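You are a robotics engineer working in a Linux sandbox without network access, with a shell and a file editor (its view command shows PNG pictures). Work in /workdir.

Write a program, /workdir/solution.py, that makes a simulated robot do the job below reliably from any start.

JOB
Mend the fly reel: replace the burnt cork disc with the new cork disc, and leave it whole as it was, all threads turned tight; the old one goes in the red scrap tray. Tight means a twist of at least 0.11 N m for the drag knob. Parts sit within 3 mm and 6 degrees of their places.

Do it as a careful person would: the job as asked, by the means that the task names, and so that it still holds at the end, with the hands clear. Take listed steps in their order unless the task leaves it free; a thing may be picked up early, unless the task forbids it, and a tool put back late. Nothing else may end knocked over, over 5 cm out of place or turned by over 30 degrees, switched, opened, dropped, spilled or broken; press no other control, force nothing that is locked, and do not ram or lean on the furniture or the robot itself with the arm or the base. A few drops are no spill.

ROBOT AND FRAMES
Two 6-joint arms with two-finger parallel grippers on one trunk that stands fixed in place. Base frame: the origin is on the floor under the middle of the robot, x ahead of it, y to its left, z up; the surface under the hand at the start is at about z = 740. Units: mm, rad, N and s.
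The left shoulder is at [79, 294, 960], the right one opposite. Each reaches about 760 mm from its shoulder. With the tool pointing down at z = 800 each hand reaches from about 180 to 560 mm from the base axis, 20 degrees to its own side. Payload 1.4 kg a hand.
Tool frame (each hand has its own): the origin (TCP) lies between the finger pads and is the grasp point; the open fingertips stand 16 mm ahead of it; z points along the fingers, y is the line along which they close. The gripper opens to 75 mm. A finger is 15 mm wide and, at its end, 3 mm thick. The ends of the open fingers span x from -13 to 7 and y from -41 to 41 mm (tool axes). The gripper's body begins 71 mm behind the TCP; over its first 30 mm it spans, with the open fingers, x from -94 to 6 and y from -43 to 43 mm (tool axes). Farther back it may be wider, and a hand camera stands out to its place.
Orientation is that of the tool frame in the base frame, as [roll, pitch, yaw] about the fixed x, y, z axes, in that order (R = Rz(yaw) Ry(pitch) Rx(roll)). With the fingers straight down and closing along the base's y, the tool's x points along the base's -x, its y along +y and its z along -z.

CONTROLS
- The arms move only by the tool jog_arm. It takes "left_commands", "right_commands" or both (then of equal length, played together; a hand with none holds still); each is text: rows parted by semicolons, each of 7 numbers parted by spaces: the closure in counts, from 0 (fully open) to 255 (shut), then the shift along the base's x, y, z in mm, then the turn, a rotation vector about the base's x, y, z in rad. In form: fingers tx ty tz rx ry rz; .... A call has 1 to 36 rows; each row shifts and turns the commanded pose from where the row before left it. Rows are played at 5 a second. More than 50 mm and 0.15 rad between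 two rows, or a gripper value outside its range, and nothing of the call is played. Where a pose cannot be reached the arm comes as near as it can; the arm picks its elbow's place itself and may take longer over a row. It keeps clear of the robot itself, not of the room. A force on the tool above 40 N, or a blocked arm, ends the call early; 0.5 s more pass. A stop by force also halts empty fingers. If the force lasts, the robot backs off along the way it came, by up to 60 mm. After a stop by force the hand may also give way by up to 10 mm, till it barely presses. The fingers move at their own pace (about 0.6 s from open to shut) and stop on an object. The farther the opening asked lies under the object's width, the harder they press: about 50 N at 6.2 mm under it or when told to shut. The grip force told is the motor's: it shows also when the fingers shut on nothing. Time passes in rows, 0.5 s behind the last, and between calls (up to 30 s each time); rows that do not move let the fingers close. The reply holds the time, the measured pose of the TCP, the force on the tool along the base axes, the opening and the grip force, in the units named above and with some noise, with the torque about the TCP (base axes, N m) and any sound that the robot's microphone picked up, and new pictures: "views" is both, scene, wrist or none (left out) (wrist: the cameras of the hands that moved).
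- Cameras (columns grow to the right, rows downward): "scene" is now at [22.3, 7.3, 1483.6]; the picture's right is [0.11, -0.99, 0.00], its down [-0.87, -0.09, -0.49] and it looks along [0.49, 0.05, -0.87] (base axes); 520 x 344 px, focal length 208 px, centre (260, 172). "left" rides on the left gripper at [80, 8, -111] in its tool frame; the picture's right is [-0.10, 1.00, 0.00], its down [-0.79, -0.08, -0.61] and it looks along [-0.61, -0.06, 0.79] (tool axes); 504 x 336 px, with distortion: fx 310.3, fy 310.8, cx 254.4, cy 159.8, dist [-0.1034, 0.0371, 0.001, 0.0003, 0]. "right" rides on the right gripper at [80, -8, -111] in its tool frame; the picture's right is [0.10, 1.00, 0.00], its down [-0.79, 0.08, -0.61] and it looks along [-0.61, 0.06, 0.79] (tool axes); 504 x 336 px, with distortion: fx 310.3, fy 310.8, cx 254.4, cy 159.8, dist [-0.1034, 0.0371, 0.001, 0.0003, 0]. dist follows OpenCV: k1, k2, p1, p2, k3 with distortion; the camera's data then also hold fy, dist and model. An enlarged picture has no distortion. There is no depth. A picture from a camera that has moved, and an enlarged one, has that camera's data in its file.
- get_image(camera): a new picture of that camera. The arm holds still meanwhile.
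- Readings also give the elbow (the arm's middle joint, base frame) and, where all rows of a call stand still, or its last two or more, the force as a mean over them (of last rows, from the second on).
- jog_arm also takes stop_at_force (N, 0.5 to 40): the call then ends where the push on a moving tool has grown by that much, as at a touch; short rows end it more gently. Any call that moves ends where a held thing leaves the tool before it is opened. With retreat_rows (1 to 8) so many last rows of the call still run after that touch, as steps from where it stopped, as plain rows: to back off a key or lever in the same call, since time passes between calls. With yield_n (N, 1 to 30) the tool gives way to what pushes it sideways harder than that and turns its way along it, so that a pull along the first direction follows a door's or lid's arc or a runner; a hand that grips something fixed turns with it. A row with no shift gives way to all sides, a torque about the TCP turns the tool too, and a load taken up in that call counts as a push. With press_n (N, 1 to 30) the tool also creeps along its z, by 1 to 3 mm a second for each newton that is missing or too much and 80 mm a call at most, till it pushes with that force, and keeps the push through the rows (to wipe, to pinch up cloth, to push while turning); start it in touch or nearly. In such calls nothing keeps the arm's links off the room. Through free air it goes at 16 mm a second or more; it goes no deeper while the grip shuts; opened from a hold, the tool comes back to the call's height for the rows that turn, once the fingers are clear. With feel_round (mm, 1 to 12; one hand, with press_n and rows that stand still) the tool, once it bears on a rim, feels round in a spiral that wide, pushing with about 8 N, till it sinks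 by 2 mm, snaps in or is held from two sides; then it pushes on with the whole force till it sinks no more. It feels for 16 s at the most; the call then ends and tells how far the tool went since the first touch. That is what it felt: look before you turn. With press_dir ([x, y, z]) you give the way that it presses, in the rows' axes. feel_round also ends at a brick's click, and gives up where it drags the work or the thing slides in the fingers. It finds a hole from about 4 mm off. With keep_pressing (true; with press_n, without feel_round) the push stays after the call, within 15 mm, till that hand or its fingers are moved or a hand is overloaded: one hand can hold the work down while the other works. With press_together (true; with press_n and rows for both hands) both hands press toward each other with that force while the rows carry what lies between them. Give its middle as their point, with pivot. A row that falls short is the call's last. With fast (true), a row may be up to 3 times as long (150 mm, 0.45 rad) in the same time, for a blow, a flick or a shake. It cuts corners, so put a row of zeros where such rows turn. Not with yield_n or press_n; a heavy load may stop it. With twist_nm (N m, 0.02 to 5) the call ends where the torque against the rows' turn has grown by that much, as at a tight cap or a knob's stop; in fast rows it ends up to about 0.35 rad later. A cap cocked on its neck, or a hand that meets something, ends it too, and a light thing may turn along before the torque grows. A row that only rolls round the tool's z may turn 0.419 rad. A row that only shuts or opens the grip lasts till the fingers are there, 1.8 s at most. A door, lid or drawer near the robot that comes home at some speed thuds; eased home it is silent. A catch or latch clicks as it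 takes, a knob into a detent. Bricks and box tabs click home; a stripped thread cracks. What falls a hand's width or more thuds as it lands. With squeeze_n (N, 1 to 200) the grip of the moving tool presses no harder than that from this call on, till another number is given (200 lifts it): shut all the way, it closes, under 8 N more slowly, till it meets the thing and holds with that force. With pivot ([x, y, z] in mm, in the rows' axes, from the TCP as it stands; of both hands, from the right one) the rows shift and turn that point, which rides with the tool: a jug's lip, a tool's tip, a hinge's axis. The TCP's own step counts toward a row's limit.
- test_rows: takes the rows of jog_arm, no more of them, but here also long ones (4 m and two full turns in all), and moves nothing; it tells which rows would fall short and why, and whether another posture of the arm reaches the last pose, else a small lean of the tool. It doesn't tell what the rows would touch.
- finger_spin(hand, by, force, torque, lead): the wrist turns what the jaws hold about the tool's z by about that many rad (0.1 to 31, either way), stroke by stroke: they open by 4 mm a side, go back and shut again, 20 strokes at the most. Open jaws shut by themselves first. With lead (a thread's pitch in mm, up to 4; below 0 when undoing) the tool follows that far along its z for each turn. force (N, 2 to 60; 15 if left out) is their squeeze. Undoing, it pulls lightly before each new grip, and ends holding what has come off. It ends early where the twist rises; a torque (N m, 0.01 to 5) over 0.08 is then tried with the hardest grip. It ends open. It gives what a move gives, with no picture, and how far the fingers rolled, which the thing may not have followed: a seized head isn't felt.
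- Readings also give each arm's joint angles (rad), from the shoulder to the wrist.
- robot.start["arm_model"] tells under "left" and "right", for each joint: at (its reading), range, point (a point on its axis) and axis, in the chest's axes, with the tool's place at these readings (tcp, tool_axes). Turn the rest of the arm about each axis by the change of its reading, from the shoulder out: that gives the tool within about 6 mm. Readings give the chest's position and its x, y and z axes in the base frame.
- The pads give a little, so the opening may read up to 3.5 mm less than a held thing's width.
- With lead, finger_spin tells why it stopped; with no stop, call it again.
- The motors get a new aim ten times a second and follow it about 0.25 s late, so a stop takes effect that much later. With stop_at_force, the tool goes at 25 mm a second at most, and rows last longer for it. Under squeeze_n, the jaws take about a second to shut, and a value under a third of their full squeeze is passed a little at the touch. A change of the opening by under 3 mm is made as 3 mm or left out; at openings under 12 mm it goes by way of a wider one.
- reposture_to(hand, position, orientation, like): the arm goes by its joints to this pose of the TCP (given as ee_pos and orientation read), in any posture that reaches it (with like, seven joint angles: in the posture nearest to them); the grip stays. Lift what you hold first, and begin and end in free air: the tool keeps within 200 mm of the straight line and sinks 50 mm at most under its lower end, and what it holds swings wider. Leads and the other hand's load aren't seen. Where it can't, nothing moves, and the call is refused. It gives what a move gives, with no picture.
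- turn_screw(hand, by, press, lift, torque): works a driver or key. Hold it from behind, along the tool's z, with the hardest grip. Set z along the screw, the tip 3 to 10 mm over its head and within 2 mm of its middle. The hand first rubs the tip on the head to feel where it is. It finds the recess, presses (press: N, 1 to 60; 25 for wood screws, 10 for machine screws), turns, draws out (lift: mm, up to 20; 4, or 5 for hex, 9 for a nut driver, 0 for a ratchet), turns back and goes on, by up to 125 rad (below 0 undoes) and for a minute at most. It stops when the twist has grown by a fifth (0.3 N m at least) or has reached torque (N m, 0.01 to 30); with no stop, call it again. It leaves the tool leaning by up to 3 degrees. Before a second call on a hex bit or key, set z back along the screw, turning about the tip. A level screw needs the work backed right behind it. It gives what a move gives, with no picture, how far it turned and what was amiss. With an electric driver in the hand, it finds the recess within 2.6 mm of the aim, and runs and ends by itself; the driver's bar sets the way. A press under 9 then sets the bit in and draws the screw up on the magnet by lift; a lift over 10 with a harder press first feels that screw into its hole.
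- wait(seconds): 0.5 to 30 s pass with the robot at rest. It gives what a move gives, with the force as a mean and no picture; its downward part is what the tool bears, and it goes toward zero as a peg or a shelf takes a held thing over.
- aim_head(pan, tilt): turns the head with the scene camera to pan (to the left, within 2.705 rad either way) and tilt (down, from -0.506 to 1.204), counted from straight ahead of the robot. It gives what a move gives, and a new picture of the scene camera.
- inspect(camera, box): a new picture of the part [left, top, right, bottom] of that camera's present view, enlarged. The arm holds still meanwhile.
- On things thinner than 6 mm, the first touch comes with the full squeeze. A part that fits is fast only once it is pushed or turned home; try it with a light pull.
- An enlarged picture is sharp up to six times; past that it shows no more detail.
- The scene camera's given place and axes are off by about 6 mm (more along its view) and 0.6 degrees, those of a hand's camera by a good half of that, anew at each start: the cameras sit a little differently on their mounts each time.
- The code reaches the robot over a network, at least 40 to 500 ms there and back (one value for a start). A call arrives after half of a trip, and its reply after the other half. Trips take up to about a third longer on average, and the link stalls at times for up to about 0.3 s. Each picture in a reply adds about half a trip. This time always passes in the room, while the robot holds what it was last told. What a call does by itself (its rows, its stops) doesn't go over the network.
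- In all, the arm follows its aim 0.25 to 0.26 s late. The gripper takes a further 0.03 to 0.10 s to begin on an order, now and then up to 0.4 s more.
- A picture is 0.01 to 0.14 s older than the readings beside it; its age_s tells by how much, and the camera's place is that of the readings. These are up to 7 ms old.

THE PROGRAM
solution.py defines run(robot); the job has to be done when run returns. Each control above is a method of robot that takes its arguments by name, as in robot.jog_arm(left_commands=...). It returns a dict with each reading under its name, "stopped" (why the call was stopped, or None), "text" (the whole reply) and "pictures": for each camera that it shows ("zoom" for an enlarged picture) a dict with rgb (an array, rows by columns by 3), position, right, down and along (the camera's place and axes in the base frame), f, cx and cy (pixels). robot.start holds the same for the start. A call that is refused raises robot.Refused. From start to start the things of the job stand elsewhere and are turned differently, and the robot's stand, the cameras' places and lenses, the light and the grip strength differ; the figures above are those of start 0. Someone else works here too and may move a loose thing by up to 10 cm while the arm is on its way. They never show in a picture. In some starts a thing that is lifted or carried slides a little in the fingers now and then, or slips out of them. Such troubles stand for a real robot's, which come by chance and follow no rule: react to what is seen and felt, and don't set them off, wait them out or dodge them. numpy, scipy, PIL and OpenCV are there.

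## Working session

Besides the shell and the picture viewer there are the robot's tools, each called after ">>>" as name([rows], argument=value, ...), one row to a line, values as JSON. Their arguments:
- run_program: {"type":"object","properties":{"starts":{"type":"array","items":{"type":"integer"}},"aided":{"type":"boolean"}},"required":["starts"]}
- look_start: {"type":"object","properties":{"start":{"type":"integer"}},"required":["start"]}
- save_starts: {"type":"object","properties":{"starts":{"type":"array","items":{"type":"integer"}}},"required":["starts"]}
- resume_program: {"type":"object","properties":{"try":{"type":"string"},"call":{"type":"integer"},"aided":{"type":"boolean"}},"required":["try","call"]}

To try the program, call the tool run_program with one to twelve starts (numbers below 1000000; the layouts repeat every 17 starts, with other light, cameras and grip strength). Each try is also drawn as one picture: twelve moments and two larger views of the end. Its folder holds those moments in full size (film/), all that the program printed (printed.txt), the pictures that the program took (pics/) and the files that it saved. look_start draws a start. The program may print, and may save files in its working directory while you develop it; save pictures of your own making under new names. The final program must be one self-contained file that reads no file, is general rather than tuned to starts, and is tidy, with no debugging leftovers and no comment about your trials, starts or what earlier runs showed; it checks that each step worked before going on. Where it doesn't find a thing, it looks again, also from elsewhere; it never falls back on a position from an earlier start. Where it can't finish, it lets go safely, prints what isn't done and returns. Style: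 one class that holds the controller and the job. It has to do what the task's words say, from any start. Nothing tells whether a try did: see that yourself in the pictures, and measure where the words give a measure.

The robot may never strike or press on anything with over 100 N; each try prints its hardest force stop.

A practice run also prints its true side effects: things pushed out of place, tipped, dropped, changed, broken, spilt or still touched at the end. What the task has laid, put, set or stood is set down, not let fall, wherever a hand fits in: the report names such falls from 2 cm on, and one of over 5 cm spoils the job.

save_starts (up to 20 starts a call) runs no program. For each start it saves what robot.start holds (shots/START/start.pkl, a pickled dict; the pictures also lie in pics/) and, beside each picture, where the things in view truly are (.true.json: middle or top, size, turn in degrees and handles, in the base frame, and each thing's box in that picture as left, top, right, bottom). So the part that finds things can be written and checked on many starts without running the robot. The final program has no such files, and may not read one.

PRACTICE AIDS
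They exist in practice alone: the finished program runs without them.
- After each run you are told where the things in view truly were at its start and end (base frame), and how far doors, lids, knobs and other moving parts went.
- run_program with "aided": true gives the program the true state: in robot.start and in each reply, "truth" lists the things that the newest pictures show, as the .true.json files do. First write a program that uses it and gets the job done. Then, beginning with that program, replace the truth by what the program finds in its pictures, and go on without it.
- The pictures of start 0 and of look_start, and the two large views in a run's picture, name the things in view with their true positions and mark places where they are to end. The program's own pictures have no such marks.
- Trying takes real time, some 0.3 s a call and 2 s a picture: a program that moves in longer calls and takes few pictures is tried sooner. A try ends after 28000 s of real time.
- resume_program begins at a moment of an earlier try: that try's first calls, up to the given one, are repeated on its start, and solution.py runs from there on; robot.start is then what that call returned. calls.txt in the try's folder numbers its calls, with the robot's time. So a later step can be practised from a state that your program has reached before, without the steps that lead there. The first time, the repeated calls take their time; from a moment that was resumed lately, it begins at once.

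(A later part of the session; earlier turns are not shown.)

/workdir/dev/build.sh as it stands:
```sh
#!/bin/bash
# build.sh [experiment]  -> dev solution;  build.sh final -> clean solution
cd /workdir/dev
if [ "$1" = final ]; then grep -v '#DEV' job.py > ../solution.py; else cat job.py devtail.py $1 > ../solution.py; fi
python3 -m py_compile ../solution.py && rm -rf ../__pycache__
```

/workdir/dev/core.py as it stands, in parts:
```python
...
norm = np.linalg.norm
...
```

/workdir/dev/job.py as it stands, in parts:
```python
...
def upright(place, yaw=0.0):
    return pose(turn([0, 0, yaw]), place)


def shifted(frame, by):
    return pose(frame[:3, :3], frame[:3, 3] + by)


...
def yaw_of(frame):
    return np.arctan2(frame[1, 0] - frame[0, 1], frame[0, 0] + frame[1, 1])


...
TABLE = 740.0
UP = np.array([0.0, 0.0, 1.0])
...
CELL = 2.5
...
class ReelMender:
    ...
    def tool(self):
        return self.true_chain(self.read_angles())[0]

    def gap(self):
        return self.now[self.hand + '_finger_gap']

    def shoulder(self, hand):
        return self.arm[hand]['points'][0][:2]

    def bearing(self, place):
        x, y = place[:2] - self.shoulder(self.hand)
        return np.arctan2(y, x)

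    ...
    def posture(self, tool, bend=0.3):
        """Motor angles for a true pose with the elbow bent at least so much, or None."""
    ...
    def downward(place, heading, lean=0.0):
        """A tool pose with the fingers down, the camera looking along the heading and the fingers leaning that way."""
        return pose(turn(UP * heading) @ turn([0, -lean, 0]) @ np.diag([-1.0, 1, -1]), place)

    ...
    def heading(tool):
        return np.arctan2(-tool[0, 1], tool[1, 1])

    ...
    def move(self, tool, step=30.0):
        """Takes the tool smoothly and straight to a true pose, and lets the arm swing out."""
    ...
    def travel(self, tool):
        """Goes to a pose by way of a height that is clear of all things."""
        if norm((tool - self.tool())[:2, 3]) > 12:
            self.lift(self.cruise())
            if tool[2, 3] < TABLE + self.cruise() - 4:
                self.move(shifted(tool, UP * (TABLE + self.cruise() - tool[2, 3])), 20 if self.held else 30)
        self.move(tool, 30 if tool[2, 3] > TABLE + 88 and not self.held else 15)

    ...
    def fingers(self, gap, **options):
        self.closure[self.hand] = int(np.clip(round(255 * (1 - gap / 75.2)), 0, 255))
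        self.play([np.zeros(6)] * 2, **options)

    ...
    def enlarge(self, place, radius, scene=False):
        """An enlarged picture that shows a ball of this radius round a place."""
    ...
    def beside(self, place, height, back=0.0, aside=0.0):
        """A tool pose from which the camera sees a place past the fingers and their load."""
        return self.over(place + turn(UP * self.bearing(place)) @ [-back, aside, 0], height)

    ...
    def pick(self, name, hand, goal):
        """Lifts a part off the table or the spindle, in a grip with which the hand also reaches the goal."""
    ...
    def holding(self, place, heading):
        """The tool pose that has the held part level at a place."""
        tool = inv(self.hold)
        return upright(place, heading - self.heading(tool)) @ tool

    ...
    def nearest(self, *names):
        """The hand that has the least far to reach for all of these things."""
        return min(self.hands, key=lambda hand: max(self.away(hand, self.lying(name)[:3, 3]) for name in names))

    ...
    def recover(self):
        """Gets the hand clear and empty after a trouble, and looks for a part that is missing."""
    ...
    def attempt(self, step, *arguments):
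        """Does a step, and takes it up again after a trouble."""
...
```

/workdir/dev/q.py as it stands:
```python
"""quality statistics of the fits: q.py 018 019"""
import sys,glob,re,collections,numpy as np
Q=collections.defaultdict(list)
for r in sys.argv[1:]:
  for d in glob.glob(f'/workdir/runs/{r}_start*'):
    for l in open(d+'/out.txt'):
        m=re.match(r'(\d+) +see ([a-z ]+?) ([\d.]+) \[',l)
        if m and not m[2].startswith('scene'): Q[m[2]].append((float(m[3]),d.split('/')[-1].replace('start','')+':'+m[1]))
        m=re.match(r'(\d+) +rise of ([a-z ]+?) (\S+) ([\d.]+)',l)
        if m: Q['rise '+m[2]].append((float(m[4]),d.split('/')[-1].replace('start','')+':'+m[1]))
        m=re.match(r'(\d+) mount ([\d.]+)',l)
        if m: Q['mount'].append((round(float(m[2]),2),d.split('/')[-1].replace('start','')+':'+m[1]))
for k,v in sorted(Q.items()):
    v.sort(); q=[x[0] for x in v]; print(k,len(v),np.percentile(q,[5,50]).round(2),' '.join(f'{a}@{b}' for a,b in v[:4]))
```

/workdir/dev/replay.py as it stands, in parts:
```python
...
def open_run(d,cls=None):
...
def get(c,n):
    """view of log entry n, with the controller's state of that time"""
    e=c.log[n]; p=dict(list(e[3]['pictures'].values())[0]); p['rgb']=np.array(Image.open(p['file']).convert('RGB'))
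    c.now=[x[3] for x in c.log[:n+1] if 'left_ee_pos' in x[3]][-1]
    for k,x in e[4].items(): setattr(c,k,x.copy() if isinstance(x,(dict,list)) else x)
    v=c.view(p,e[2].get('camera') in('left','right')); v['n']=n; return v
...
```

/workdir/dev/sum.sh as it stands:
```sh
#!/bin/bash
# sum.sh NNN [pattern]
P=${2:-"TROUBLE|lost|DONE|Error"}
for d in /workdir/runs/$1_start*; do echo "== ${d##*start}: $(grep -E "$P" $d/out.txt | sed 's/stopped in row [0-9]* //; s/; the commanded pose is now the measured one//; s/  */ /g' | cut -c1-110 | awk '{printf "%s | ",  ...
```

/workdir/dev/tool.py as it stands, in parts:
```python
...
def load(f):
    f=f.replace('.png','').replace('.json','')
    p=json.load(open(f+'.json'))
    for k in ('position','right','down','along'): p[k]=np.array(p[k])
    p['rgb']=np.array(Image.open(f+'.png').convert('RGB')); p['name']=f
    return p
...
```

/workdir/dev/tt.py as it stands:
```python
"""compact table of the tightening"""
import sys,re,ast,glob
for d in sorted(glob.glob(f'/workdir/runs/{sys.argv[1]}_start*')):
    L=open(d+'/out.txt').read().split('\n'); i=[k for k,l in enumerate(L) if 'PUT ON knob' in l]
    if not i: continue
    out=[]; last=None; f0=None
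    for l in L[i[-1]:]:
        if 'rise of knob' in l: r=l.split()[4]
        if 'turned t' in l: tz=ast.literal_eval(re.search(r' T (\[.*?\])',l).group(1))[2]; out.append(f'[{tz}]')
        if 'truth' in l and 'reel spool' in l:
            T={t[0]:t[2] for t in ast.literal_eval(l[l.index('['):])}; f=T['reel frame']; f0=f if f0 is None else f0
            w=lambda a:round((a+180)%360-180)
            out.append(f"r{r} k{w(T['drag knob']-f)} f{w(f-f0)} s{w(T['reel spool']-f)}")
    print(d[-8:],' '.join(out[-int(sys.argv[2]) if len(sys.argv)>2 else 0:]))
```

>>> run_program(starts=[4,13,15,31,35,39,43,47,52,56,60,66], aided=true)

```text
start 4: the program ran to its end; ended at 1433 s after 642 calls; force stops 0; side effects: none; picture: runs/019_start4/film.png
truly, at the start (base frame, mm): reel frame middle [349.0, 56.0, 769.0], turned -122.0 degrees; new cork disc middle [354.0, 342.0, 760.0], turned -102.0 degrees; reel spool middle [344.0, 60.0, 771.0], turned -122.0 degrees; drag knob middle [344.0, 60.0, 797.0], turned -122.0 degrees; red scrap tray top [416.0, -191.0, 744.0], turned 117.0 degrees; reel service board middle [406.0, 288.0, 750.0], turned -102.0 degrees; scrap tray middle [416.0, -191.0, 751.0], turned -63.0 degrees; leaflet middle [662.0, 95.0, 873.0], turned -96.0 degrees
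truly, at the end (base frame, mm): reel frame middle [342.0, 68.0, 769.0], turned -134.0 degrees; new cork disc middle [338.0, 72.0, 756.0], turned -166.0 degrees; reel spool middle [338.0, 72.0, 771.0], turned -135.0 degrees; drag knob middle [338.0, 72.0, 797.0], turned -166.0 degrees; burnt cork disc middle [411.0, -196.0, 748.0], turned -151.0 degrees; red scrap tray top [416.0, -191.0, 744.0], turned 117.0 degrees; reel service board middle [406.0, 288.0, 750.0], turned -102.0 degrees; scrap tray middle [416.0, -191.0, 751.0], turned -63.0 degrees

start 13: the program ran to its end; ended at 1412 s after 652 calls; force stops 0; side effects: none; picture: runs/019_start13/film.png
truly, at the start (base frame, mm): reel frame middle [417.0, -59.0, 769.0], turned -101.0 degrees; new cork disc middle [408.0, 263.0, 760.0], turned -90.0 degrees; reel spool middle [412.0, -58.0, 771.0], turned -101.0 degrees; drag knob middle [412.0, -58.0, 797.0], turned -101.0 degrees; red scrap tray top [506.0, -217.0, 744.0], turned 110.0 degrees; scrap tray middle [506.0, -217.0, 751.0], turned -70.0 degrees; reel service board middle [470.0, 220.0, 750.0], turned -90.0 degrees; leaflet middle [707.0, -62.0, 873.0], turned -88.0 degrees
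truly, at the end (base frame, mm): reel frame middle [409.0, -58.0, 769.0], turned -125.0 degrees; new cork disc middle [403.0, -55.0, 756.0], turned -155.0 degrees; reel spool middle [404.0, -55.0, 771.0], turned -125.0 degrees; drag knob middle [404.0, -55.0, 797.0], turned -162.0 degrees; burnt cork disc middle [504.0, -219.0, 748.0], turned -123.0 degrees; red scrap tray top [506.0, -217.0, 744.0], turned 110.0 degrees; reel service board middle [469.0, 220.0, 750.0], turned -90.0 degrees

start 15: the program ran to its end; ended at 1235 s after 647 calls; force stops 0; side effects: none; picture: runs/019_start15/film.png
truly, at the start (base frame, mm): reel frame middle [347.0, -108.0, 769.0], turned -97.0 degrees; new cork disc middle [399.0, 263.0, 760.0], turned -90.0 degrees; reel spool middle [341.0, -108.0, 771.0], turned -97.0 degrees; drag knob middle [341.0, -108.0, 797.0], turned -97.0 degrees; red scrap tray top [495.0, -320.0, 744.0], turned 54.0 degrees; scrap tray middle [495.0, -320.0, 751.0], turned -126.0 degrees; reel service board middle [461.0, 221.0, 750.0], turned -90.0 degrees
truly, at the end (base frame, mm): reel frame middle [338.0, -111.0, 769.0], turned -116.0 degrees; new cork disc middle [333.0, -108.0, 756.0], turned -161.0 degrees; reel spool middle [333.0, -108.0, 771.0], turned -116.0 degrees; drag knob middle [333.0, -108.0, 797.0], turned -127.0 degrees; burnt cork disc middle [497.0, -321.0, 748.0], turned -142.0 degrees; red scrap tray top [495.0, -320.0, 744.0], turned 54.0 degrees; scrap tray middle [495.0, -320.0, 751.0], turned -126.0 degrees; reel service board middle [461.0, 220.0, 750.0], turned -89.0 degrees

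start 31: the program ran to its end; ended at 1215 s after 627 calls; force stops 0; side effects: none; picture: runs/019_start31/film.png
truly, at the start (base frame, mm): reel frame middle [353.0, -81.0, 769.0], turned -43.0 degrees; new cork disc middle [347.0, 258.0, 760.0], turned -76.0 degrees; reel spool middle [349.0, -86.0, 771.0], turned -43.0 degrees; drag knob middle [349.0, -86.0, 797.0], turned -43.0 degrees; red scrap tray top [465.0, -281.0, 744.0], turned 88.0 degrees; scrap tray middle [465.0, -281.0, 751.0], turned -92.0 degrees; reel service board middle [418.0, 232.0, 750.0], turned -76.0 degrees; leaflet middle [666.0, -29.0, 873.0], turned -96.0 degrees
truly, at the end (base frame, mm): reel frame middle [350.0, -88.0, 769.0], turned -55.0 degrees; new cork disc middle [345.0, -91.0, 756.0], turned -137.0 degrees; reel spool middle [345.0, -91.0, 771.0], turned -56.0 degrees; drag knob middle [345.0, -91.0, 797.0], turned -81.0 degrees; burnt cork disc middle [465.0, -282.0, 748.0], turned -73.0 degrees; red scrap tray top [465.0, -281.0, 744.0], turned 88.0 degrees; scrap tray middle [465.0, -281.0, 751.0], turned -92.0 degrees; reel service board middle [418.0, 233.0, 750.0], turned -76.0 degrees

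start 35: the program ran to its end; ended at 1298 s after 646 calls; force stops 0; side effects: none; picture: runs/019_start35/film.png
truly, at the start (base frame, mm): reel frame middle [327.0, 176.0, 769.0], turned -128.0 degrees; new cork disc middle [363.0, 416.0, 760.0], turned -84.0 degrees; reel spool middle [323.0, 180.0, 771.0], turned -128.0 degrees; drag knob middle [323.0, 180.0, 797.0], turned -128.0 degrees; red scrap tray top [418.0, -146.0, 744.0], turned 107.0 degrees; reel service board middle [429.0, 381.0, 750.0], turned -84.0 degrees; scrap tray middle [418.0, -146.0, 751.0], turned -73.0 degrees; leaflet middle [667.0, 137.0, 873.0], turned -88.0 degrees
truly, at the end (base frame, mm): reel frame middle [324.0, 183.0, 769.0], turned -143.0 degrees; new cork disc middle [320.0, 188.0, 756.0], turned -145.0 degrees; reel spool middle [320.0, 188.0, 771.0], turned -144.0 degrees; drag knob middle [320.0, 188.0, 797.0], turned -152.0 degrees; burnt cork disc middle [416.0, -149.0, 748.0], turned -161.0 degrees; red scrap tray top [418.0, -146.0, 744.0], turned 107.0 degrees; reel service board middle [429.0, 382.0, 750.0], turned -84.0 degrees

start 39: the program ran to its end; ended at 1293 s after 684 calls; force stops 0; side effects: none; picture: runs/019_start39/film.png
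truly, at the start (base frame, mm): reel frame middle [450.0, -130.0, 769.0], turned -60.0 degrees; new cork disc middle [386.0, 196.0, 760.0], turned -93.0 degrees; reel spool middle [445.0, -133.0, 771.0], turned -60.0 degrees; drag knob middle [445.0, -133.0, 797.0], turned -60.0 degrees; red scrap tray top [446.0, -297.0, 744.0], turned 87.0 degrees; scrap tray middle [446.0, -297.0, 751.0], turned -93.0 degrees; reel service board middle [445.0, 151.0, 750.0], turned -93.0 degrees; leaflet middle [706.0, 48.0, 873.0], turned -94.0 degrees
truly, at the end (base frame, mm): reel frame middle [451.0, -139.0, 769.0], turned -71.0 degrees; new cork disc middle [445.0, -141.0, 756.0], turned -124.0 degrees; reel spool middle [445.0, -141.0, 771.0], turned -71.0 degrees; drag knob middle [445.0, -141.0, 797.0], turned -102.0 degrees; burnt cork disc middle [446.0, -299.0, 748.0], turned -78.0 degrees; red scrap tray top [445.0, -296.0, 744.0], turned 87.0 degrees; scrap tray middle [445.0, -296.0, 751.0], turned -93.0 degrees

start 43: the program ran to its end; ended at 1228 s after 622 calls; force stops 0; side effects: none; picture: runs/019_start43/film.png
truly, at the start (base frame, mm): reel frame middle [321.0, 7.0, 769.0], turned -74.0 degrees; new cork disc middle [358.0, 289.0, 760.0], turned -79.0 degrees; reel spool middle [315.0, 6.0, 771.0], turned -74.0 degrees; drag knob middle [315.0, 6.0, 797.0], turned -74.0 degrees; red scrap tray top [413.0, -186.0, 744.0], turned 115.0 degrees; reel service board middle [427.0, 260.0, 750.0], turned -79.0 degrees; scrap tray middle [413.0, -186.0, 751.0], turned -65.0 degrees; leaflet middle [666.0, 14.0, 873.0], turned -88.0 degrees
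truly, at the end (base frame, mm): reel frame middle [323.0, 8.0, 769.0], turned -88.0 degrees; new cork disc middle [318.0, 8.0, 756.0], turned -145.0 degrees; reel spool middle [318.0, 8.0, 771.0], turned -90.0 degrees; drag knob middle [317.0, 8.0, 797.0], turned -126.0 degrees; burnt cork disc middle [413.0, -192.0, 748.0], turned -106.0 degrees; red scrap tray top [414.0, -190.0, 744.0], turned 114.0 degrees; reel service board middle [427.0, 259.0, 750.0], turned -79.0 degrees; scrap tray middle [414.0, -190.0, 751.0], turned -66.0 degrees

start 47: the program ran to its end; ended at 1246 s after 630 calls; force stops 0; side effects: none; picture: runs/019_start47/film.png
truly, at the start (base frame, mm): reel frame middle [417.0, -59.0, 769.0], turned -101.0 degrees; new cork disc middle [408.0, 263.0, 760.0], turned -90.0 degrees; reel spool middle [412.0, -58.0, 771.0], turned -101.0 degrees; drag knob middle [412.0, -58.0, 797.0], turned -101.0 degrees; red scrap tray top [506.0, -217.0, 744.0], turned 110.0 degrees; scrap tray middle [506.0, -217.0, 751.0], turned -70.0 degrees; reel service board middle [470.0, 220.0, 750.0], turned -90.0 degrees; leaflet middle [707.0, -62.0, 873.0], turned -88.0 degrees
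truly, at the end (base frame, mm): reel frame middle [409.0, -61.0, 769.0], turned -112.0 degrees; new cork disc middle [404.0, -58.0, 756.0], turned -145.0 degrees; reel spool middle [404.0, -58.0, 771.0], turned -113.0 degrees; drag knob middle [404.0, -58.0, 797.0], turned -157.0 degrees; burnt cork disc middle [506.0, -223.0, 748.0], turned -124.0 degrees; red scrap tray top [506.0, -222.0, 744.0], turned 110.0 degrees; reel service board middle [469.0, 221.0, 750.0], turned -91.0 degrees

start 52: the program ran to its end; ended at 1287 s after 680 calls; force stops 0; side effects: none; picture: runs/019_start52/film.png
truly, at the start (base frame, mm): reel frame middle [327.0, 177.0, 769.0], turned -128.0 degrees; new cork disc middle [363.0, 417.0, 760.0], turned -84.0 degrees; reel spool middle [323.0, 180.0, 771.0], turned -128.0 degrees; drag knob middle [323.0, 180.0, 797.0], turned -128.0 degrees; red scrap tray top [418.0, -146.0, 744.0], turned 107.0 degrees; reel service board middle [429.0, 382.0, 750.0], turned -84.0 degrees; scrap tray middle [418.0, -146.0, 751.0], turned -73.0 degrees; leaflet middle [667.0, 137.0, 873.0], turned -88.0 degrees
truly, at the end (base frame, mm): reel frame middle [327.0, 184.0, 769.0], turned -143.0 degrees; new cork disc middle [323.0, 189.0, 756.0], turned -147.0 degrees; reel spool middle [323.0, 189.0, 771.0], turned -143.0 degrees; drag knob middle [323.0, 189.0, 797.0], turned 162.0 degrees; burnt cork disc middle [415.0, -150.0, 748.0], turned -155.0 degrees; red scrap tray top [418.0, -146.0, 744.0], turned 107.0 degrees; reel service board middle [429.0, 382.0, 750.0], turned -84.0 degrees

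start 56: the program ran to its end; ended at 1298 s after 653 calls; force stops 0; side effects: none; picture: runs/019_start56/film.png
truly, at the start (base frame, mm): reel frame middle [450.0, -130.0, 769.0], turned -60.0 degrees; new cork disc middle [386.0, 196.0, 760.0], turned -93.0 degrees; reel spool middle [445.0, -133.0, 771.0], turned -60.0 degrees; drag knob middle [445.0, -133.0, 797.0], turned -60.0 degrees; red scrap tray top [446.0, -297.0, 744.0], turned 87.0 degrees; scrap tray middle [446.0, -297.0, 751.0], turned -93.0 degrees; reel service board middle [445.0, 151.0, 750.0], turned -93.0 degrees; leaflet middle [706.0, 48.0, 873.0], turned -94.0 degrees
truly, at the end (base frame, mm): reel frame middle [449.0, -134.0, 769.0], turned -79.0 degrees; new cork disc middle [443.0, -135.0, 756.0], turned -134.0 degrees; reel spool middle [443.0, -135.0, 771.0], turned -79.0 degrees; drag knob middle [443.0, -135.0, 797.0], turned -111.0 degrees; burnt cork disc middle [444.0, -300.0, 748.0], turned -80.0 degrees; red scrap tray top [446.0, -297.0, 744.0], turned 87.0 degrees; scrap tray middle [446.0, -297.0, 751.0], turned -93.0 degrees

start 60: the program ran to its end; ended at 1170 s after 624 calls; force stops 0; side effects: none; picture: runs/019_start60/film.png
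truly, at the start (base frame, mm): reel frame middle [321.0, 7.0, 769.0], turned -74.0 degrees; new cork disc middle [358.0, 289.0, 760.0], turned -79.0 degrees; reel spool middle [315.0, 6.0, 771.0], turned -74.0 degrees; drag knob middle [315.0, 6.0, 797.0], turned -74.0 degrees; red scrap tray top [413.0, -186.0, 744.0], turned 115.0 degrees; scrap tray middle [413.0, -186.0, 751.0], turned -65.0 degrees; reel service board middle [427.0, 260.0, 750.0], turned -79.0 degrees; leaflet middle [666.0, 14.0, 873.0], turned -88.0 degrees
truly, at the end (base frame, mm): reel frame middle [318.0, 20.0, 769.0], turned -93.0 degrees; ratchet plate middle [312.0, 20.0, 766.0], turned -106.0 degrees; reel spool middle [312.0, 20.0, 771.0], turned -93.0 degrees; drag knob middle [312.0, 20.0, 797.0], turned -126.0 degrees; burnt cork disc middle [413.0, -189.0, 748.0], turned -103.0 degrees; red scrap tray top [414.0, -190.0, 744.0], turned 114.0 degrees; reel service board middle [427.0, 260.0, 750.0], turned -79.0 degrees; scrap tray middle [414.0, -190.0, 751.0], turned -66.0 degrees

start 66: the program ran to its end; ended at 1248 s after 653 calls; force stops 0; side effects: none; picture: runs/019_start66/film.png
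truly, at the start (base frame, mm): reel frame middle [347.0, -108.0, 769.0], turned -97.0 degrees; new cork disc middle [399.0, 263.0, 760.0], turned -90.0 degrees; reel spool middle [341.0, -108.0, 771.0], turned -97.0 degrees; drag knob middle [341.0, -108.0, 797.0], turned -97.0 degrees; red scrap tray top [495.0, -320.0, 744.0], turned 54.0 degrees; scrap tray middle [495.0, -320.0, 751.0], turned -126.0 degrees; reel service board middle [461.0, 221.0, 750.0], turned -90.0 degrees; leaflet middle [714.0, 14.0, 873.0], turned -96.0 degrees
truly, at the end (base frame, mm): reel frame middle [339.0, -111.0, 769.0], turned -115.0 degrees; new cork disc middle [334.0, -108.0, 756.0], turned -159.0 degrees; reel spool middle [334.0, -108.0, 771.0], turned -116.0 degrees; drag knob middle [334.0, -108.0, 797.0], turned -131.0 degrees; burnt cork disc middle [496.0, -322.0, 748.0], turned -132.0 degrees; red scrap tray top [495.0, -320.0, 744.0], turned 54.0 degrees; scrap tray middle [495.0, -320.0, 751.0], turned -126.0 degrees; reel service board middle [461.0, 221.0, 750.0], turned -90.0 degrees
```

```bash
cd /workdir; dev/sum.sh 019 | head -30; python3 dev/tt.py 019 9 | head -30; python3 dev/q.py 019; grep -h " cal " runs/019_*/out.txt | awk '{print $3}' | sort -n | tail -3
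```

```text
== 13: 649 DONE | 
== 15: 644 DONE | 
== 31: 624 DONE | 
== 35: 643 DONE | 
== 39: 681 DONE | 
== 4: 639 DONE | 
== 43: 619 DONE | 
== 47: 627 DONE | 
== 52: 232 TROUBLE the spool has slipped out of the fingers | 233 lost spool [318.76 172.19 740. ] [317.02 172.86 740.18] | 355 TROUBLE the new cork has slipped out of the fingers | 357 lost new cork [357.15 411.28 740. ] [315.17 174.18 740.71] | 406 TROUBLE the plate is no longer where it was | 677 DONE | 
== 56: 650 DONE | 
== 60: 264 TROUBLE the plate has slipped out of the fingers | 266 lost plate [321.6 124. 740. ] [299.63 17.55 741.05] | 621 DONE | 
== 66: 650 DONE | 
_start13 r0.56 k-8 f-3 s0 [0.14] r0.6 k-24 f-4 s-1 [0.24] r0.61 k-35 f-7 s0 [0.21] r0.53 k-36 f-11 s0 [0.22] r0.64 k-37 f-26 s0
_start15 r-0.12 k32 f-2 s-1 [0.09] r-0.09 k17 f-3 s0 [0.17] r-0.09 k1 f-4 s0 [0.25] r-0.13 k-10 f-7 s0 [0.21] r-0.18 k-11 f-22 s0
_start31 r0.72 k12 f-2 s-1 [0.1] r0.72 k-2 f-3 s0 [0.19] r0.73 k-17 f-5 s0 [0.25] r0.71 k-26 f-9 s0 [0.11] r0.66 k-26 f-14 s-1
_start35 r0.64 k34 f-1 s-2 [0.02] r0.52 k20 f-1 s-2 [0.12] r0.49 k4 f-2 s-2 [0.18] r0.46 k-6 f-4 s-1 [0.19] r0.45 k-9 f-16 s-1
_start39 r0.46 k16 f1 s0 [0.1] r0.44 k-1 f1 s0 [0.2] r0.47 k-15 f0 s0 [0.25] r0.44 k-29 f-2 s-1 [0.24] r0.54 k-31 f-14 s0
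9_start4 r0.41 k21 f-5 s-1 [0.06] r0.32 k5 f-5 s-1 [0.11] r0.3 k-10 f-6 s-1 [0.2] r0.28 k-25 f-7 s-2 [0.2] r0.27 k-32 f-15 s-1
_start43 r-0.22 k5 f-2 s-1 [0.09] r-0.26 k-11 f-2 s-2 [0.13] r-0.17 k-26 f-3 s-2 [0.15] r-0.24 k-35 f-5 s-1 [0.24] r-0.2 k-38 f-17 s-2
_start47 r0.45 k2 f-2 s-1 [0.11] r0.51 k-13 f-2 s-1 [0.14] r0.53 k-27 f-4 s0 [0.2] r0.45 k-37 f-5 s-1 [0.26] r0.6 k-45 f-14 s-1
_start52 r0.43 k-9 f-1 s0 [0.08] r0.42 k-25 f-2 s0 [0.15] r0.42 k-39 f-3 s0 [0.28] r0.4 k-53 f-6 s0 [0.27] r0.37 k-55 f-15 s0
_start56 r0.7 k-1 f-2 s1 [0.13] r0.66 k-15 f-4 s1 [0.23] r0.56 k-28 f-5 s1 [0.17] r0.59 k-30 f-8 s1 [0.2] r0.65 k-32 f-22 s0
_start60 r-0.1 k8 f-1 s0 [0.1] r-0.04 k-9 f-1 s0 [0.18] r-0.11 k-24 f-2 s0 [0.17] r-0.09 k-33 f-3 s-1 [0.22] r-0.06 k-33 f-19 s0
_start66 r0.25 k24 f-2 s-1 [0.06] r0.26 k8 f-2 s-1 [0.17] r0.28 k-7 f-4 s-1 [0.18] r0.24 k-16 f-5 s-1 [0.25] r0.26 k-16 f-20 s-1
burnt cork 20 [0.92 0.98] 0.91@019_35:310 0.92@019_52:311 0.94@019_56:317 0.95@019_35:338
held burnt cork 28 [0.78 0.88] 0.77@019_47:310 0.77@019_66:292 0.8@019_31:288 0.8@019_56:304
held knob 48 [0.83 0.89] 0.82@019_35:215 0.82@019_56:221 0.83@019_60:209 0.84@019_15:215
held new cork 28 [0.75 0.92] 0.67@019_35:356 0.73@019_52:380 0.8@019_56:367 0.81@019_31:318
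held plate 48 [0.55 0.68] 0.53@019_43:371 0.54@019_56:274 0.54@019_56:406 0.58@019_35:267
held spool 48 [0.75 0.86] 0.74@019_4:250 0.74@019_56:249 0.75@019_35:424 0.75@019_35:429
knob 49 [0.81 0.89] 0.77@019_35:447 0.79@019_31:220 0.81@019_13:431 0.81@019_60:413
mount 24 [0.96 0.99] 0.96@019_31:41 0.96@019_47:41 0.97@019_13:41 0.97@019_15:22
new cork 52 [0.77 0.91] 0.73@019_56:362 0.76@019_52:372 0.77@019_4:319 0.77@019_56:356
plate 62 [0.61 0.77] 0.06@019_52:406 0.08@019_52:411 0.59@019_43:366 0.61@019_43:355
reel 970 [0.72 0.83] 0.6@019_4:422 0.62@019_56:269 0.63@019_43:78 0.64@019_43:201
rise knob 385 [0.65 0.84] 0.47@019_39:186 0.47@019_52:173 0.55@019_52:154 0.57@019_47:627
rise new 8 [0.13 0.29] 0.11@019_60:328 0.16@019_35:375 0.2@019_15:347 0.28@019_43:351
rise new cork 4 [0.88 0.88] 0.88@019_13:358 0.88@019_52:399 0.89@019_4:348 0.89@019_66:342
rise plate 12 [0.54 0.64] 0.49@019_4:402 0.58@019_52:447 0.59@019_43:389 0.6@019_56:419
rise spool 13 [0.76 0.87] 0.73@019_52:480 0.78@019_35:443 0.78@019_4:439 0.79@019_56:453
spool 50 [0.76 0.87] 0.72@019_35:419 0.75@019_35:416 0.76@019_4:409 0.76@019_56:428
tray 12 [0.68 0.74] 0.66@019_15:301 0.7@019_13:312 0.7@019_56:306 0.72@019_47:312
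3.35
4.79
5.6
```

```bash
cd /workdir && grep " cal " runs/019_*/out.txt | sed 's/runs.019_//; s/.out.txt//' | sort -k3 -n -r | cut -c1-170 | head -8; for s in 52 60; do grep -A12 "lost" runs/019_start$s/out.txt | cut -c1-160 | grep -v "down\|gripped" | head -24; done
```

```text
start35:57    cal 5.6 [326.35 184.63 738.57] [-0.01  0.16  1.83 -1.88 -0.23  2.  ] [ 2.14 -0.02  2.78] [-4.32  4.87]
start52:58    cal 4.79 [325.63 184.58 739.07] [-0.01 -0.08  1.02 -0.65 -0.38  0.72] [ 2.09  0.86 -1.19] [ -7.85 -11.97]
start66:57    cal 3.35 [339.   -99.79 739.93] [-0.01  0.18  1.67  1.27 -0.74  4.15] [13.65  3.38  5.78] [ 6.89 -9.11]
start60:38    cal 3.21 [311.83   2.09 740.92] [ 0.   -0.23  0.55  1.    0.85  1.79] [ 3.16 -5.18 -1.12] [-8.81 11.16]
start31:57    cal 3.08 [343.31 -80.45 740.14] [ 0.02  0.15  1.72  0.66  2.08 -0.86] [ 5.42 11.39  5.9 ] [-0.74 -4.56]
start15:38    cal 2.68 [ 347.27 -100.09  740.13] [ 0.02 -0.41  0.71 -2.88  1.46 -0.07] [-7.92  5.13 -0.22] [-10.54 -16.9 ]
start39:38    cal 2.6 [ 444.32 -133.77  740.13] [ 0.03 -0.16  0.79  0.17  1.64 -1.56] [-1.55 -6.03  0.16] [-12.35  -1.08]
start13:38    cal 2.33 [407.2  -66.06 739.83] [ 0.03 -0.08  0.82  2.7   2.99  0.68] [  4.22 -14.5   -0.94] [-0.77  5.18]
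233   lost spool [318.76 172.19 740.  ] [317.02 172.86 740.18]
234    truth [('reel spool', [321.0, 181.0, 771.0], -121.0, 0)]
236   see reel 0.87 [316.1  172.92 739.7 ] [0.08 0.03] -120.3 in tool [ 2.16 -1.15 95.09]
237   see reel 0.86 [316.09 172.91 740.07] [0.12 0.07] -120.3 in tool [ 2.16 -1.17 94.72]
237    rise of spool -0.05 0.87
237    free place spool [252.5  72.5 740. ] 58.85038251945657
237 PICK spool left
240   see reel 0.9 [315.98 172.99 740.14] [0.08 0.04] -120.3 in tool [-0.97  0.11 92.58]
243   see reel 0.85 [316.84 173.93 740.03] [ 0.08 -0.01] -119.9 in tool [-0.76  0.85 72.14]
246   see reel 0.88 [316.6  173.67 739.96] [ 0.13 -0.03] -120.0 in tool [ 0.27 -0.87 52.91]
250    truth [('reel frame', [325.0, 178.0, 769.0], -127.0, 0), ('reel spool', [322.0, 181.0, 833.0], -121.0, 0)]
251   see held spool 0.88 [317.72 173.8  809.9 ] [-0.24 -0.22] -119.7 in tool [ 0.8  -0.07 44.62]
--
357   lost new cork [357.15 411.28 740.  ] [315.17 174.18 740.71]
358    truth [('new cork disc', [363.0, 417.0, 760.0], -85.0, 0)]
360   see new cork 0.81 [355.72 411.72 756.05] [-0.02 -0.01] 0.2 in tool [ 1.22  0.88 77.04]
360 PICK new cork left
363   see new cork 0.81 [355.52 412.07 756.48] [-0.01 -0.01] 0.2 in tool [ 1.7   0.91 79.18]
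366   see new cork 0.94 [355.54 411.67 756.55] [-0.04 -0.02] 0.2 in tool [-1.01 -0.79 35.49]
372   see new cork 0.76 [355.42 411.28 756.67] [-0.02 -0.04] 0.2 in tool [-2.07 -0.21 15.66]
375   see new cork 0.79 [355.68 411.39 756.82] [-0.02 -0.04] 0.2 in tool [ 0.   -0.33 16.59]
379    truth [('reel frame', [325.0, 180.0, 769.0], -128.0, 0), ('new cork disc', [363.0, 417.0, 814.0], -85.0, 1)]
380   see held new cork 0.73 [355.56 410.69 809.96] [-0.18 -0.26] 0.1 in tool [-0.57 -0.08 16.47]
380 PUT ON new cork
266   lost plate [321.6 124.  740. ] [299.63  17.55 741.05]
267    truth [('ratchet plate', [333.0, 118.0, 746.0], -86.0, 0)]
269   see plate 0.71 [321.55 125.99 738.11] [-0.01  0.01] -73.0 in tool [ 3.89  3.12 99.01]
270 PICK burnt cork right
273   see reel 0.8 [299.7   19.76 740.56] [ 0.06 -0.03] -72.8 in tool [-0.61  1.76 95.11]
275   see reel 0.83 [298.78  19.7  740.74] [ 0.06 -0.05] -72.7 in tool [ 1.    0.01 51.5 ]
277   see reel 0.8 [298.59  19.52 740.67] [ 0.06 -0.06] -72.8 in tool [ 0.49 -0.32 28.14]
281    truth [('reel frame', [316.0, 13.0, 769.0], -73.0, 0), ('burnt cork disc', [309.0, 11.0, 813.0], -72.0, 1)]
282   see held burnt cork 0.93 [297.21  18.45 809.57] [ 0.07 -0.02] -72.9 in tool [-1.45  0.05 13.18]
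284   see tray 0.79 [ 400. -180.  740.] [0. 0.] 114.0 in tool [ 6.17 -2.17 87.07]
284 LAY burnt cork [ 400. -180.  744.]
286   see held burnt cork 0.92 [ 400.94 -180.18  810.17] [-0.09 -0.11] -107.0 in tool [-1.73  0.03 13.61]
```

```bash
cd /workdir && awk '$1>=39 && $1<=58' runs/019_start35/out.txt | cut -c1-160 | head; awk '$1>=283 && $1<=345' runs/019_start35/out.txt | grep -v down | cut -c1-160 | head -40
```

```text
41 mount 1.0 [-1.32 -0.43  4.  ]
42   see reel 0.85 [326.55 182.03 746.98] [-0.81  0.13] -126.8 in tool [ 18.92  -5.61 129.1 ]
44   see reel 0.77 [322.68 184.56 741.53] [ 0.5  -0.28] -126.4 in tool [-29.72 -41.74 100.59]
46   see reel 0.81 [326.7  178.82 740.1 ] [-0.18  1.15] -129.1 in tool [-29.35  37.3  104.17]
48   see reel 0.78 [326.47 184.89 737.81] [-0.22 -0.47] -128.9 in tool [ 10.47   5.34 104.38]
50   see reel 0.79 [326.46 184.84 738.21] [-0.16 -0.4 ] -128.7 in tool [ 21.83  -0.79 102.52]
54   see scene reel 0.87 [322.03 189.5  738.21] [ 0.04 -0.02] -128.4
55   see scene reel 0.24 [616.92  19.46 737.73] [-0.02 -0.01] -102.6
56   see scene reel 0.34 [657.99 195.93 737.85] [0.03 0.03] 32.2
57   see scene reel 0.27 [599.82 302.61 734.45] [0.03 0.  ] -18.3
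285   see reel 0.8 [320.41 192.56 740.69] [-0.06 -0.04] -126.1 in tool [-0.39  0.58 48.7 ]
291   see reel 0.77 [320.13 192.21 740.9 ] [-0.02  0.  ] -125.6 in tool [-1.32 -1.13 28.5 ]
294   see reel 0.77 [319.85 191.49 740.66] [-0.03  0.01] -125.7 in tool [ 0.33 -0.51 30.09]
295 gripped t 607.0 [320.29 191.59 771.29] [ -0.13  -0.15 -22.58] F [0.2, 0.4, -0.3] T [0.03, -0.02, -0.01] gap 40.0 15.0
298    truth [('reel frame', [325.0, 179.0, 769.0], -127.0, 0), ('burnt cork disc', [321.0, 181.0, 815.0], -128.0, 0)]
299   see held burnt cork 0.84 [321.33 190.44 810.97] [-0.36  0.14] -125.7 in tool [-0.96 -0.14 19.2 ]
299 LAY burnt cork [240. -30. 740.]
301   see held burnt cork 0.86 [241.33 -29.74 812.66] [-0.21  0.34] -125.4 in tool [-1.   -0.11 19.26]
306 pressed t 631.0 [238.96 -30.04 763.45] [ -0.1    0.02 -22.7 ] F [-1.6, 1.7, 4.2] T [-0.05, -0.09, 0.03] gap 40.0 15.2
310   see burnt cork 0.91 [238.63 -30.   745.14] [-0.03  0.03] -125.4 in tool [-2.52 -1.56 32.32]
310    truth [('burnt cork disc', [239.0, -36.0, 744.0], -129.0, 0)]
312 PICK burnt cork right
315   see burnt cork 0.99 [235.2  -33.09 737.86] [-0.  0.] -125.4 in tool [ 4.08  2.15 97.31]
318   see burnt cork 0.98 [233.76 -32.85 739.29] [-0.01 -0.01] -125.4 in tool [ 0.76  0.83 36.16]
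320   see burnt cork 0.99 [233.36 -32.92 739.47] [-0.01  0.01] -125.4 in tool [ 0.32  0.09 17.5 ]
321 gripped t 660.6 [233.53 -32.78 755.96] [-0.08 -0.02 56.58] F [0.2, 0.8, 0.6] T [-0.06, 0.08, -0.01] gap 41.0 16.3
324    truth [('reel frame', [325.0, 179.0, 769.0], -127.0, 0), ('burnt cork disc', [237.0, -35.0, 817.0], -129.0, 0)]
325   see held burnt cork 0.94 [234.41 -31.68 810.61] [-0.31 -0.19] -125.5 in tool [-0.2  -0.01 16.85]
327   see tray 0.73 [ 412.5 -142.5  740. ] [0. 0.] 108.0 in tool [ 7.01 -5.07 90.17]
327 LAY burnt cork [ 412.5 -142.5  744. ]
329   see held burnt cork 0.88 [ 412.7  -140.91  808.86] [-0.    0.23] -157.1 in tool [-0.42  0.07 17.27]
334 pressed t 686.6 [ 409.88 -143.08  755.94] [ 0.13  0.38 25.07] F [-2.3, -1.5, 1.5] T [-0.02, -0.03, 0.03] gap 41.0 16.3
338   see burnt cork 0.95 [ 410.04 -143.84  739.14] [0.   0.02] -156.9 in tool [-2.51 -0.2  38.13]
338    truth [('burnt cork disc', [416.0, -149.0, 748.0], -161.0, 0)]
340 PICK new cork left
343   see new cork 0.82 [360.62 428.64 756.56] [-0.01 -0.01] -0.0 in tool [ 2.13  1.46 78.39]
```

```bash
cd /workdir/dev && cat > /tmp/r.py <<'E'
from replay import *
c=open_run('019_start35'); get(c,57); c.hand='left'; c.offsets['left']=np.zeros(6); c.shift['left']=np.zeros(3)
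print(np.degrees(c.arm['left']['range']).round())
for d in (100,130,160,190,220,250):
    p=np.array([*(c.shoulder('left')+d*np.array([np.cos(-.5),np.sin(-.5)])),TABLE])
    print(d,[[int(c.posture(c.downward(p+UP*h,c.bearing(p)+r,l),.5) is not None) for h in (15,118,150)] for l in (0,-.2) for r in (0,1.2)])
for y in (-300,-200,-100,0,100,200,300):
    j=int((y+595)/CELL); print(y,end=' ')
E
PYTHONPATH=. python3 /tmp/r.py; grep -h "free place" ../runs/019_*/out.txt | awk '{$1="";print}' | sed 's/free place//' | cut -c1-44 | sort | uniq | paste - - - | head -20
```

```text
  burnt cork [240. -30. 740.] 46.74674501438	  burnt cork [317.5 -22.5 740. ] 64.94654665	  knob [ 250. -162.5 740. ] 60.0
  knob [ 302.5 -102.5 740. ] 57.348327879453	  knob [ 305. -137.5 740. ] 65.3053069875394	  knob [ 305. -245. 740.] 65.0
  knob [ 317.5 -232.5 740. ] 64.519064684843	  knob [ 320. -180. 740.] 65.09946592206023	  knob [ 327.5 -182.5 740. ] 65.129258423088
  knob [242.5 117.5 740. ] 47.5	  knob [252.5 122.5 740. ] 65.0	  knob [252.5 132.5 740. ] 64.468994140625
  knob [257.5 167.5 740. ] 64.89418129982938	  knob [290. 277.5 740. ] 48.012263230577275	  new cork [392.5 -10. 740. ] 63.78933148535
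  new cork [397.5 -5. 740. ] 66.495668657908	  plate [ 302.5 -260. 740. ] 63.694059336097	  plate [ 307.5 -262.5 740. ] 65.30059127734
  plate [235. 107.5 740. ] 45.0	  plate [237.5 -97.5 740. ] 46.7299842430323	  plate [290. 290. 740.] 43.4534912109375
  plate [292.5 -65. 740. ] 55.0	  plate [297.5 -17.5 740. ] 45.0	  plate [302.5 -27.5 740. ] 56.0019744665884
  plate [305. -2.5 740. ] 62.241654587345224	  plate [320. 115. 740.] 49.5217486092221	  plate [320. 125. 740.] 49.70105308800838
  plate [347.5 65. 740. ] 45.41268668224757	  spool [ 250. -102.5 740. ] 62.144436103349	  spool [ 325. -220. 740.] 74.86093753677616
  spool [ 347.5 -187.5 740. ] 77.95349121093	  spool [ 370. -177.5 740. ] 58.048150371813	  spool [ 385. -245. 740.] 62.46124649047851
  spool [ 402.5 -227.5 740. ] 67.95349884033	  spool [247.5 -90. 740. ] 59.90688031686396	  spool [250. -17.5 740. ] 58.77087780192501
  spool [252.5 72.5 740. ] 58.85038251945657	  spool [252.5 72.5 740. ] 58.90487955834224	  spool [302.5 45. 740. ] 78.4844970703125
  spool [307.5 -85. 740. ] 77.4224853515625	  spool [315. -87.5 740. ] 75.90699005126953	Traceback (most recent call last):
  File "/tmp/r.py", line 1, in <module>
    from replay import *
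  File "/workdir/dev/replay.py", line 4, in <module>
    import job
  File "/workdir/dev/job.py", line 7, in <module>
    import cv2
ModuleNotFoundError: No module named 'cv2'
```

```bash
cd /workdir/dev && PYTHONPATH=.:$PYTHONPATH python3 /tmp/r.py | head -20; echo
```

```text
[[-148.  173.]
 [ -88.  118.]
 [   2.  175.]
 [ -88.   88.]
 [   2.  178.]
 [-118.  118.]]
100 [[1, 1, 1], [1, 1, 1], [1, 1, 1], [1, 1, 1]]
130 [[1, 1, 1], [1, 1, 1], [1, 1, 1], [1, 1, 1]]
160 [[1, 1, 1], [1, 1, 1], [1, 1, 1], [1, 1, 1]]
190 [[1, 1, 1], [1, 1, 1], [1, 1, 1], [1, 1, 1]]
220 [[1, 1, 1], [1, 1, 1], [1, 1, 1], [1, 1, 1]]
250 [[1, 1, 1], [1, 1, 1], [1, 1, 1], [1, 1, 1]]
-300 -200 -100 0 100 200 300 
```

```bash
cd /workdir/dev && python3 - <<'E'
import pickle
log,f=pickle.load(open('../runs/019_start60/log.pkl','rb'))
for t in log[267][3]['truth']: print(t)
log,f=pickle.load(open('../runs/011_start0/log.pkl','rb')) if 0 else (None,None)
E
```

```text
{'name': 'reel frame', 'centre': [317.0, 13.0, 769.0], 'size': [104.0, 116.0, 58.0], 'yaw': -73.0, 'tilt': 0, 'foot_top_z': [740.0, 798.0]}
{'name': 'new cork disc', 'centre': [358.0, 289.0, 760.0], 'size': [42.0, 42.0, 8.0], 'yaw': -79.0, 'tilt': 0, 'foot_top_z': [756.0, 764.0]}
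{'name': 'ratchet plate', 'centre': [333.0, 118.0, 746.0], 'size': [40.0, 40.0, 12.0], 'yaw': -86.0, 'tilt': 0, 'foot_top_z': [740.0, 752.0]}
{'name': 'reel spool', 'centre': [259.0, -95.0, 762.0], 'size': [92.0, 92.0, 44.0], 'yaw': -72.0, 'tilt': 0, 'foot_top_z': [740.0, 784.0]}
{'name': 'drag knob', 'centre': [265.0, 125.0, 749.0], 'size': [28.0, 28.0, 18.0], 'yaw': -65.0, 'tilt': 0, 'foot_top_z': [740.0, 758.0]}
{'name': 'burnt cork disc', 'centre': [312.0, 12.0, 756.0], 'size': [42.0, 42.0, 8.0], 'yaw': -72.0, 'tilt': 0, 'foot_top_z': [752.0, 760.0]}
{'name': 'red scrap tray', 'top': [413.0, -186.0, 744.0], 'size': [100.0, 80.0], 'yaw': 115.0}
{'name': 'reel service board', 'centre': [427.0, 260.0, 750.0], 'size': [160.0, 200.0, 21.0], 'yaw': -79.0, 'tilt': 0, 'foot_top_z': [740.0, 761.0]}
{'name': 'scrap tray', 'centre': [413.0, -186.0, 751.0], 'size': [110.0, 90.0, 22.0], 'yaw': -65.0, 'tilt': 0, 'foot_top_z': [740.0, 762.0]}
{'name': 'leaflet', 'centre': [666.0, 14.0, 873.0], 'size': [420.0, 193.0, 265.0], 'yaw': -88.0, 'tilt': 0, 'foot_top_z': [740.0, 1005.0]}
```

```bash
cd /workdir/dev && cat > e13.py <<'E'
def drop(d,name,rng,far):
    a=rng.uniform(0,6.28); r=rng.uniform(4,far)
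    d.move(shifted(d.tool(),r*np.array([np.cos(a),np.sin(a),0])),20)
    F=d.tool()@d.hold; d.held=None; d.fingers(d.gap()+4); d.fingers(60)
    d.places[name]=upright(np.r_[F[:2,3],TABLE],yaw_of(F))
    p=d.places[name][:3,3]
    for back,aside,h in ((0,0,110),(60,70,150),(60,-70,150),(20,0,170)):
        d.travel(d.beside(p,h,back,aside)); d.enlarge(p,100)
    key={'knob':'drag knob','spool':'reel spool','plate':'ratchet plate','burnt cork':'burnt cork disc'}[name]
    t=d.truth[key]; f=d.truth['reel frame']; ax=np.array(f['centre'][:2])-6*np.array([-np.sin(np.radians(f['yaw'])),np.cos(np.radians(f['yaw']))])
    d.p('DROP',name,'r',round(r),'off',round(norm(np.array(t['centre'][:2])-ax)),'z',t['centre'][2],t['foot_top_z'],'tilt',t['tilt'],'frame',f['tilt'])
def experiment(d):
    rng=np.random.default_rng(int(abs(d.now['left_ft_force'][0])*1000+abs(d.now['right_ee_pos'][0])*10+d.now['pictures']['scene']['rgb'].sum()))
    d.attempt(d.find_things)
    for h in d.hands: d.attempt(d.calibrate,h)
    d.attempt(d.unscrew); h=d.nearest('reel'); R=lambda:d.places['reel'][:3,3]
    d.pick('knob',h,R()); drop(d,'knob',rng,60)
    d.attempt(d.take_off,'spool')
    d.pick('plate',h,R()); drop(d,'plate',rng,60)
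    try: d.pick('burnt cork',h,R()); drop(d,'burnt cork',rng,60)
    except RuntimeError as e: d.p('TROUBLE',e); d.recover()
    d.pick('spool',h,R()); d.travel(d.holding(R()+UP*70,d.heading(d.tool()))); drop(d,'spool',rng,90)
E
./build.sh e13.py
```

```text
(no output)
```

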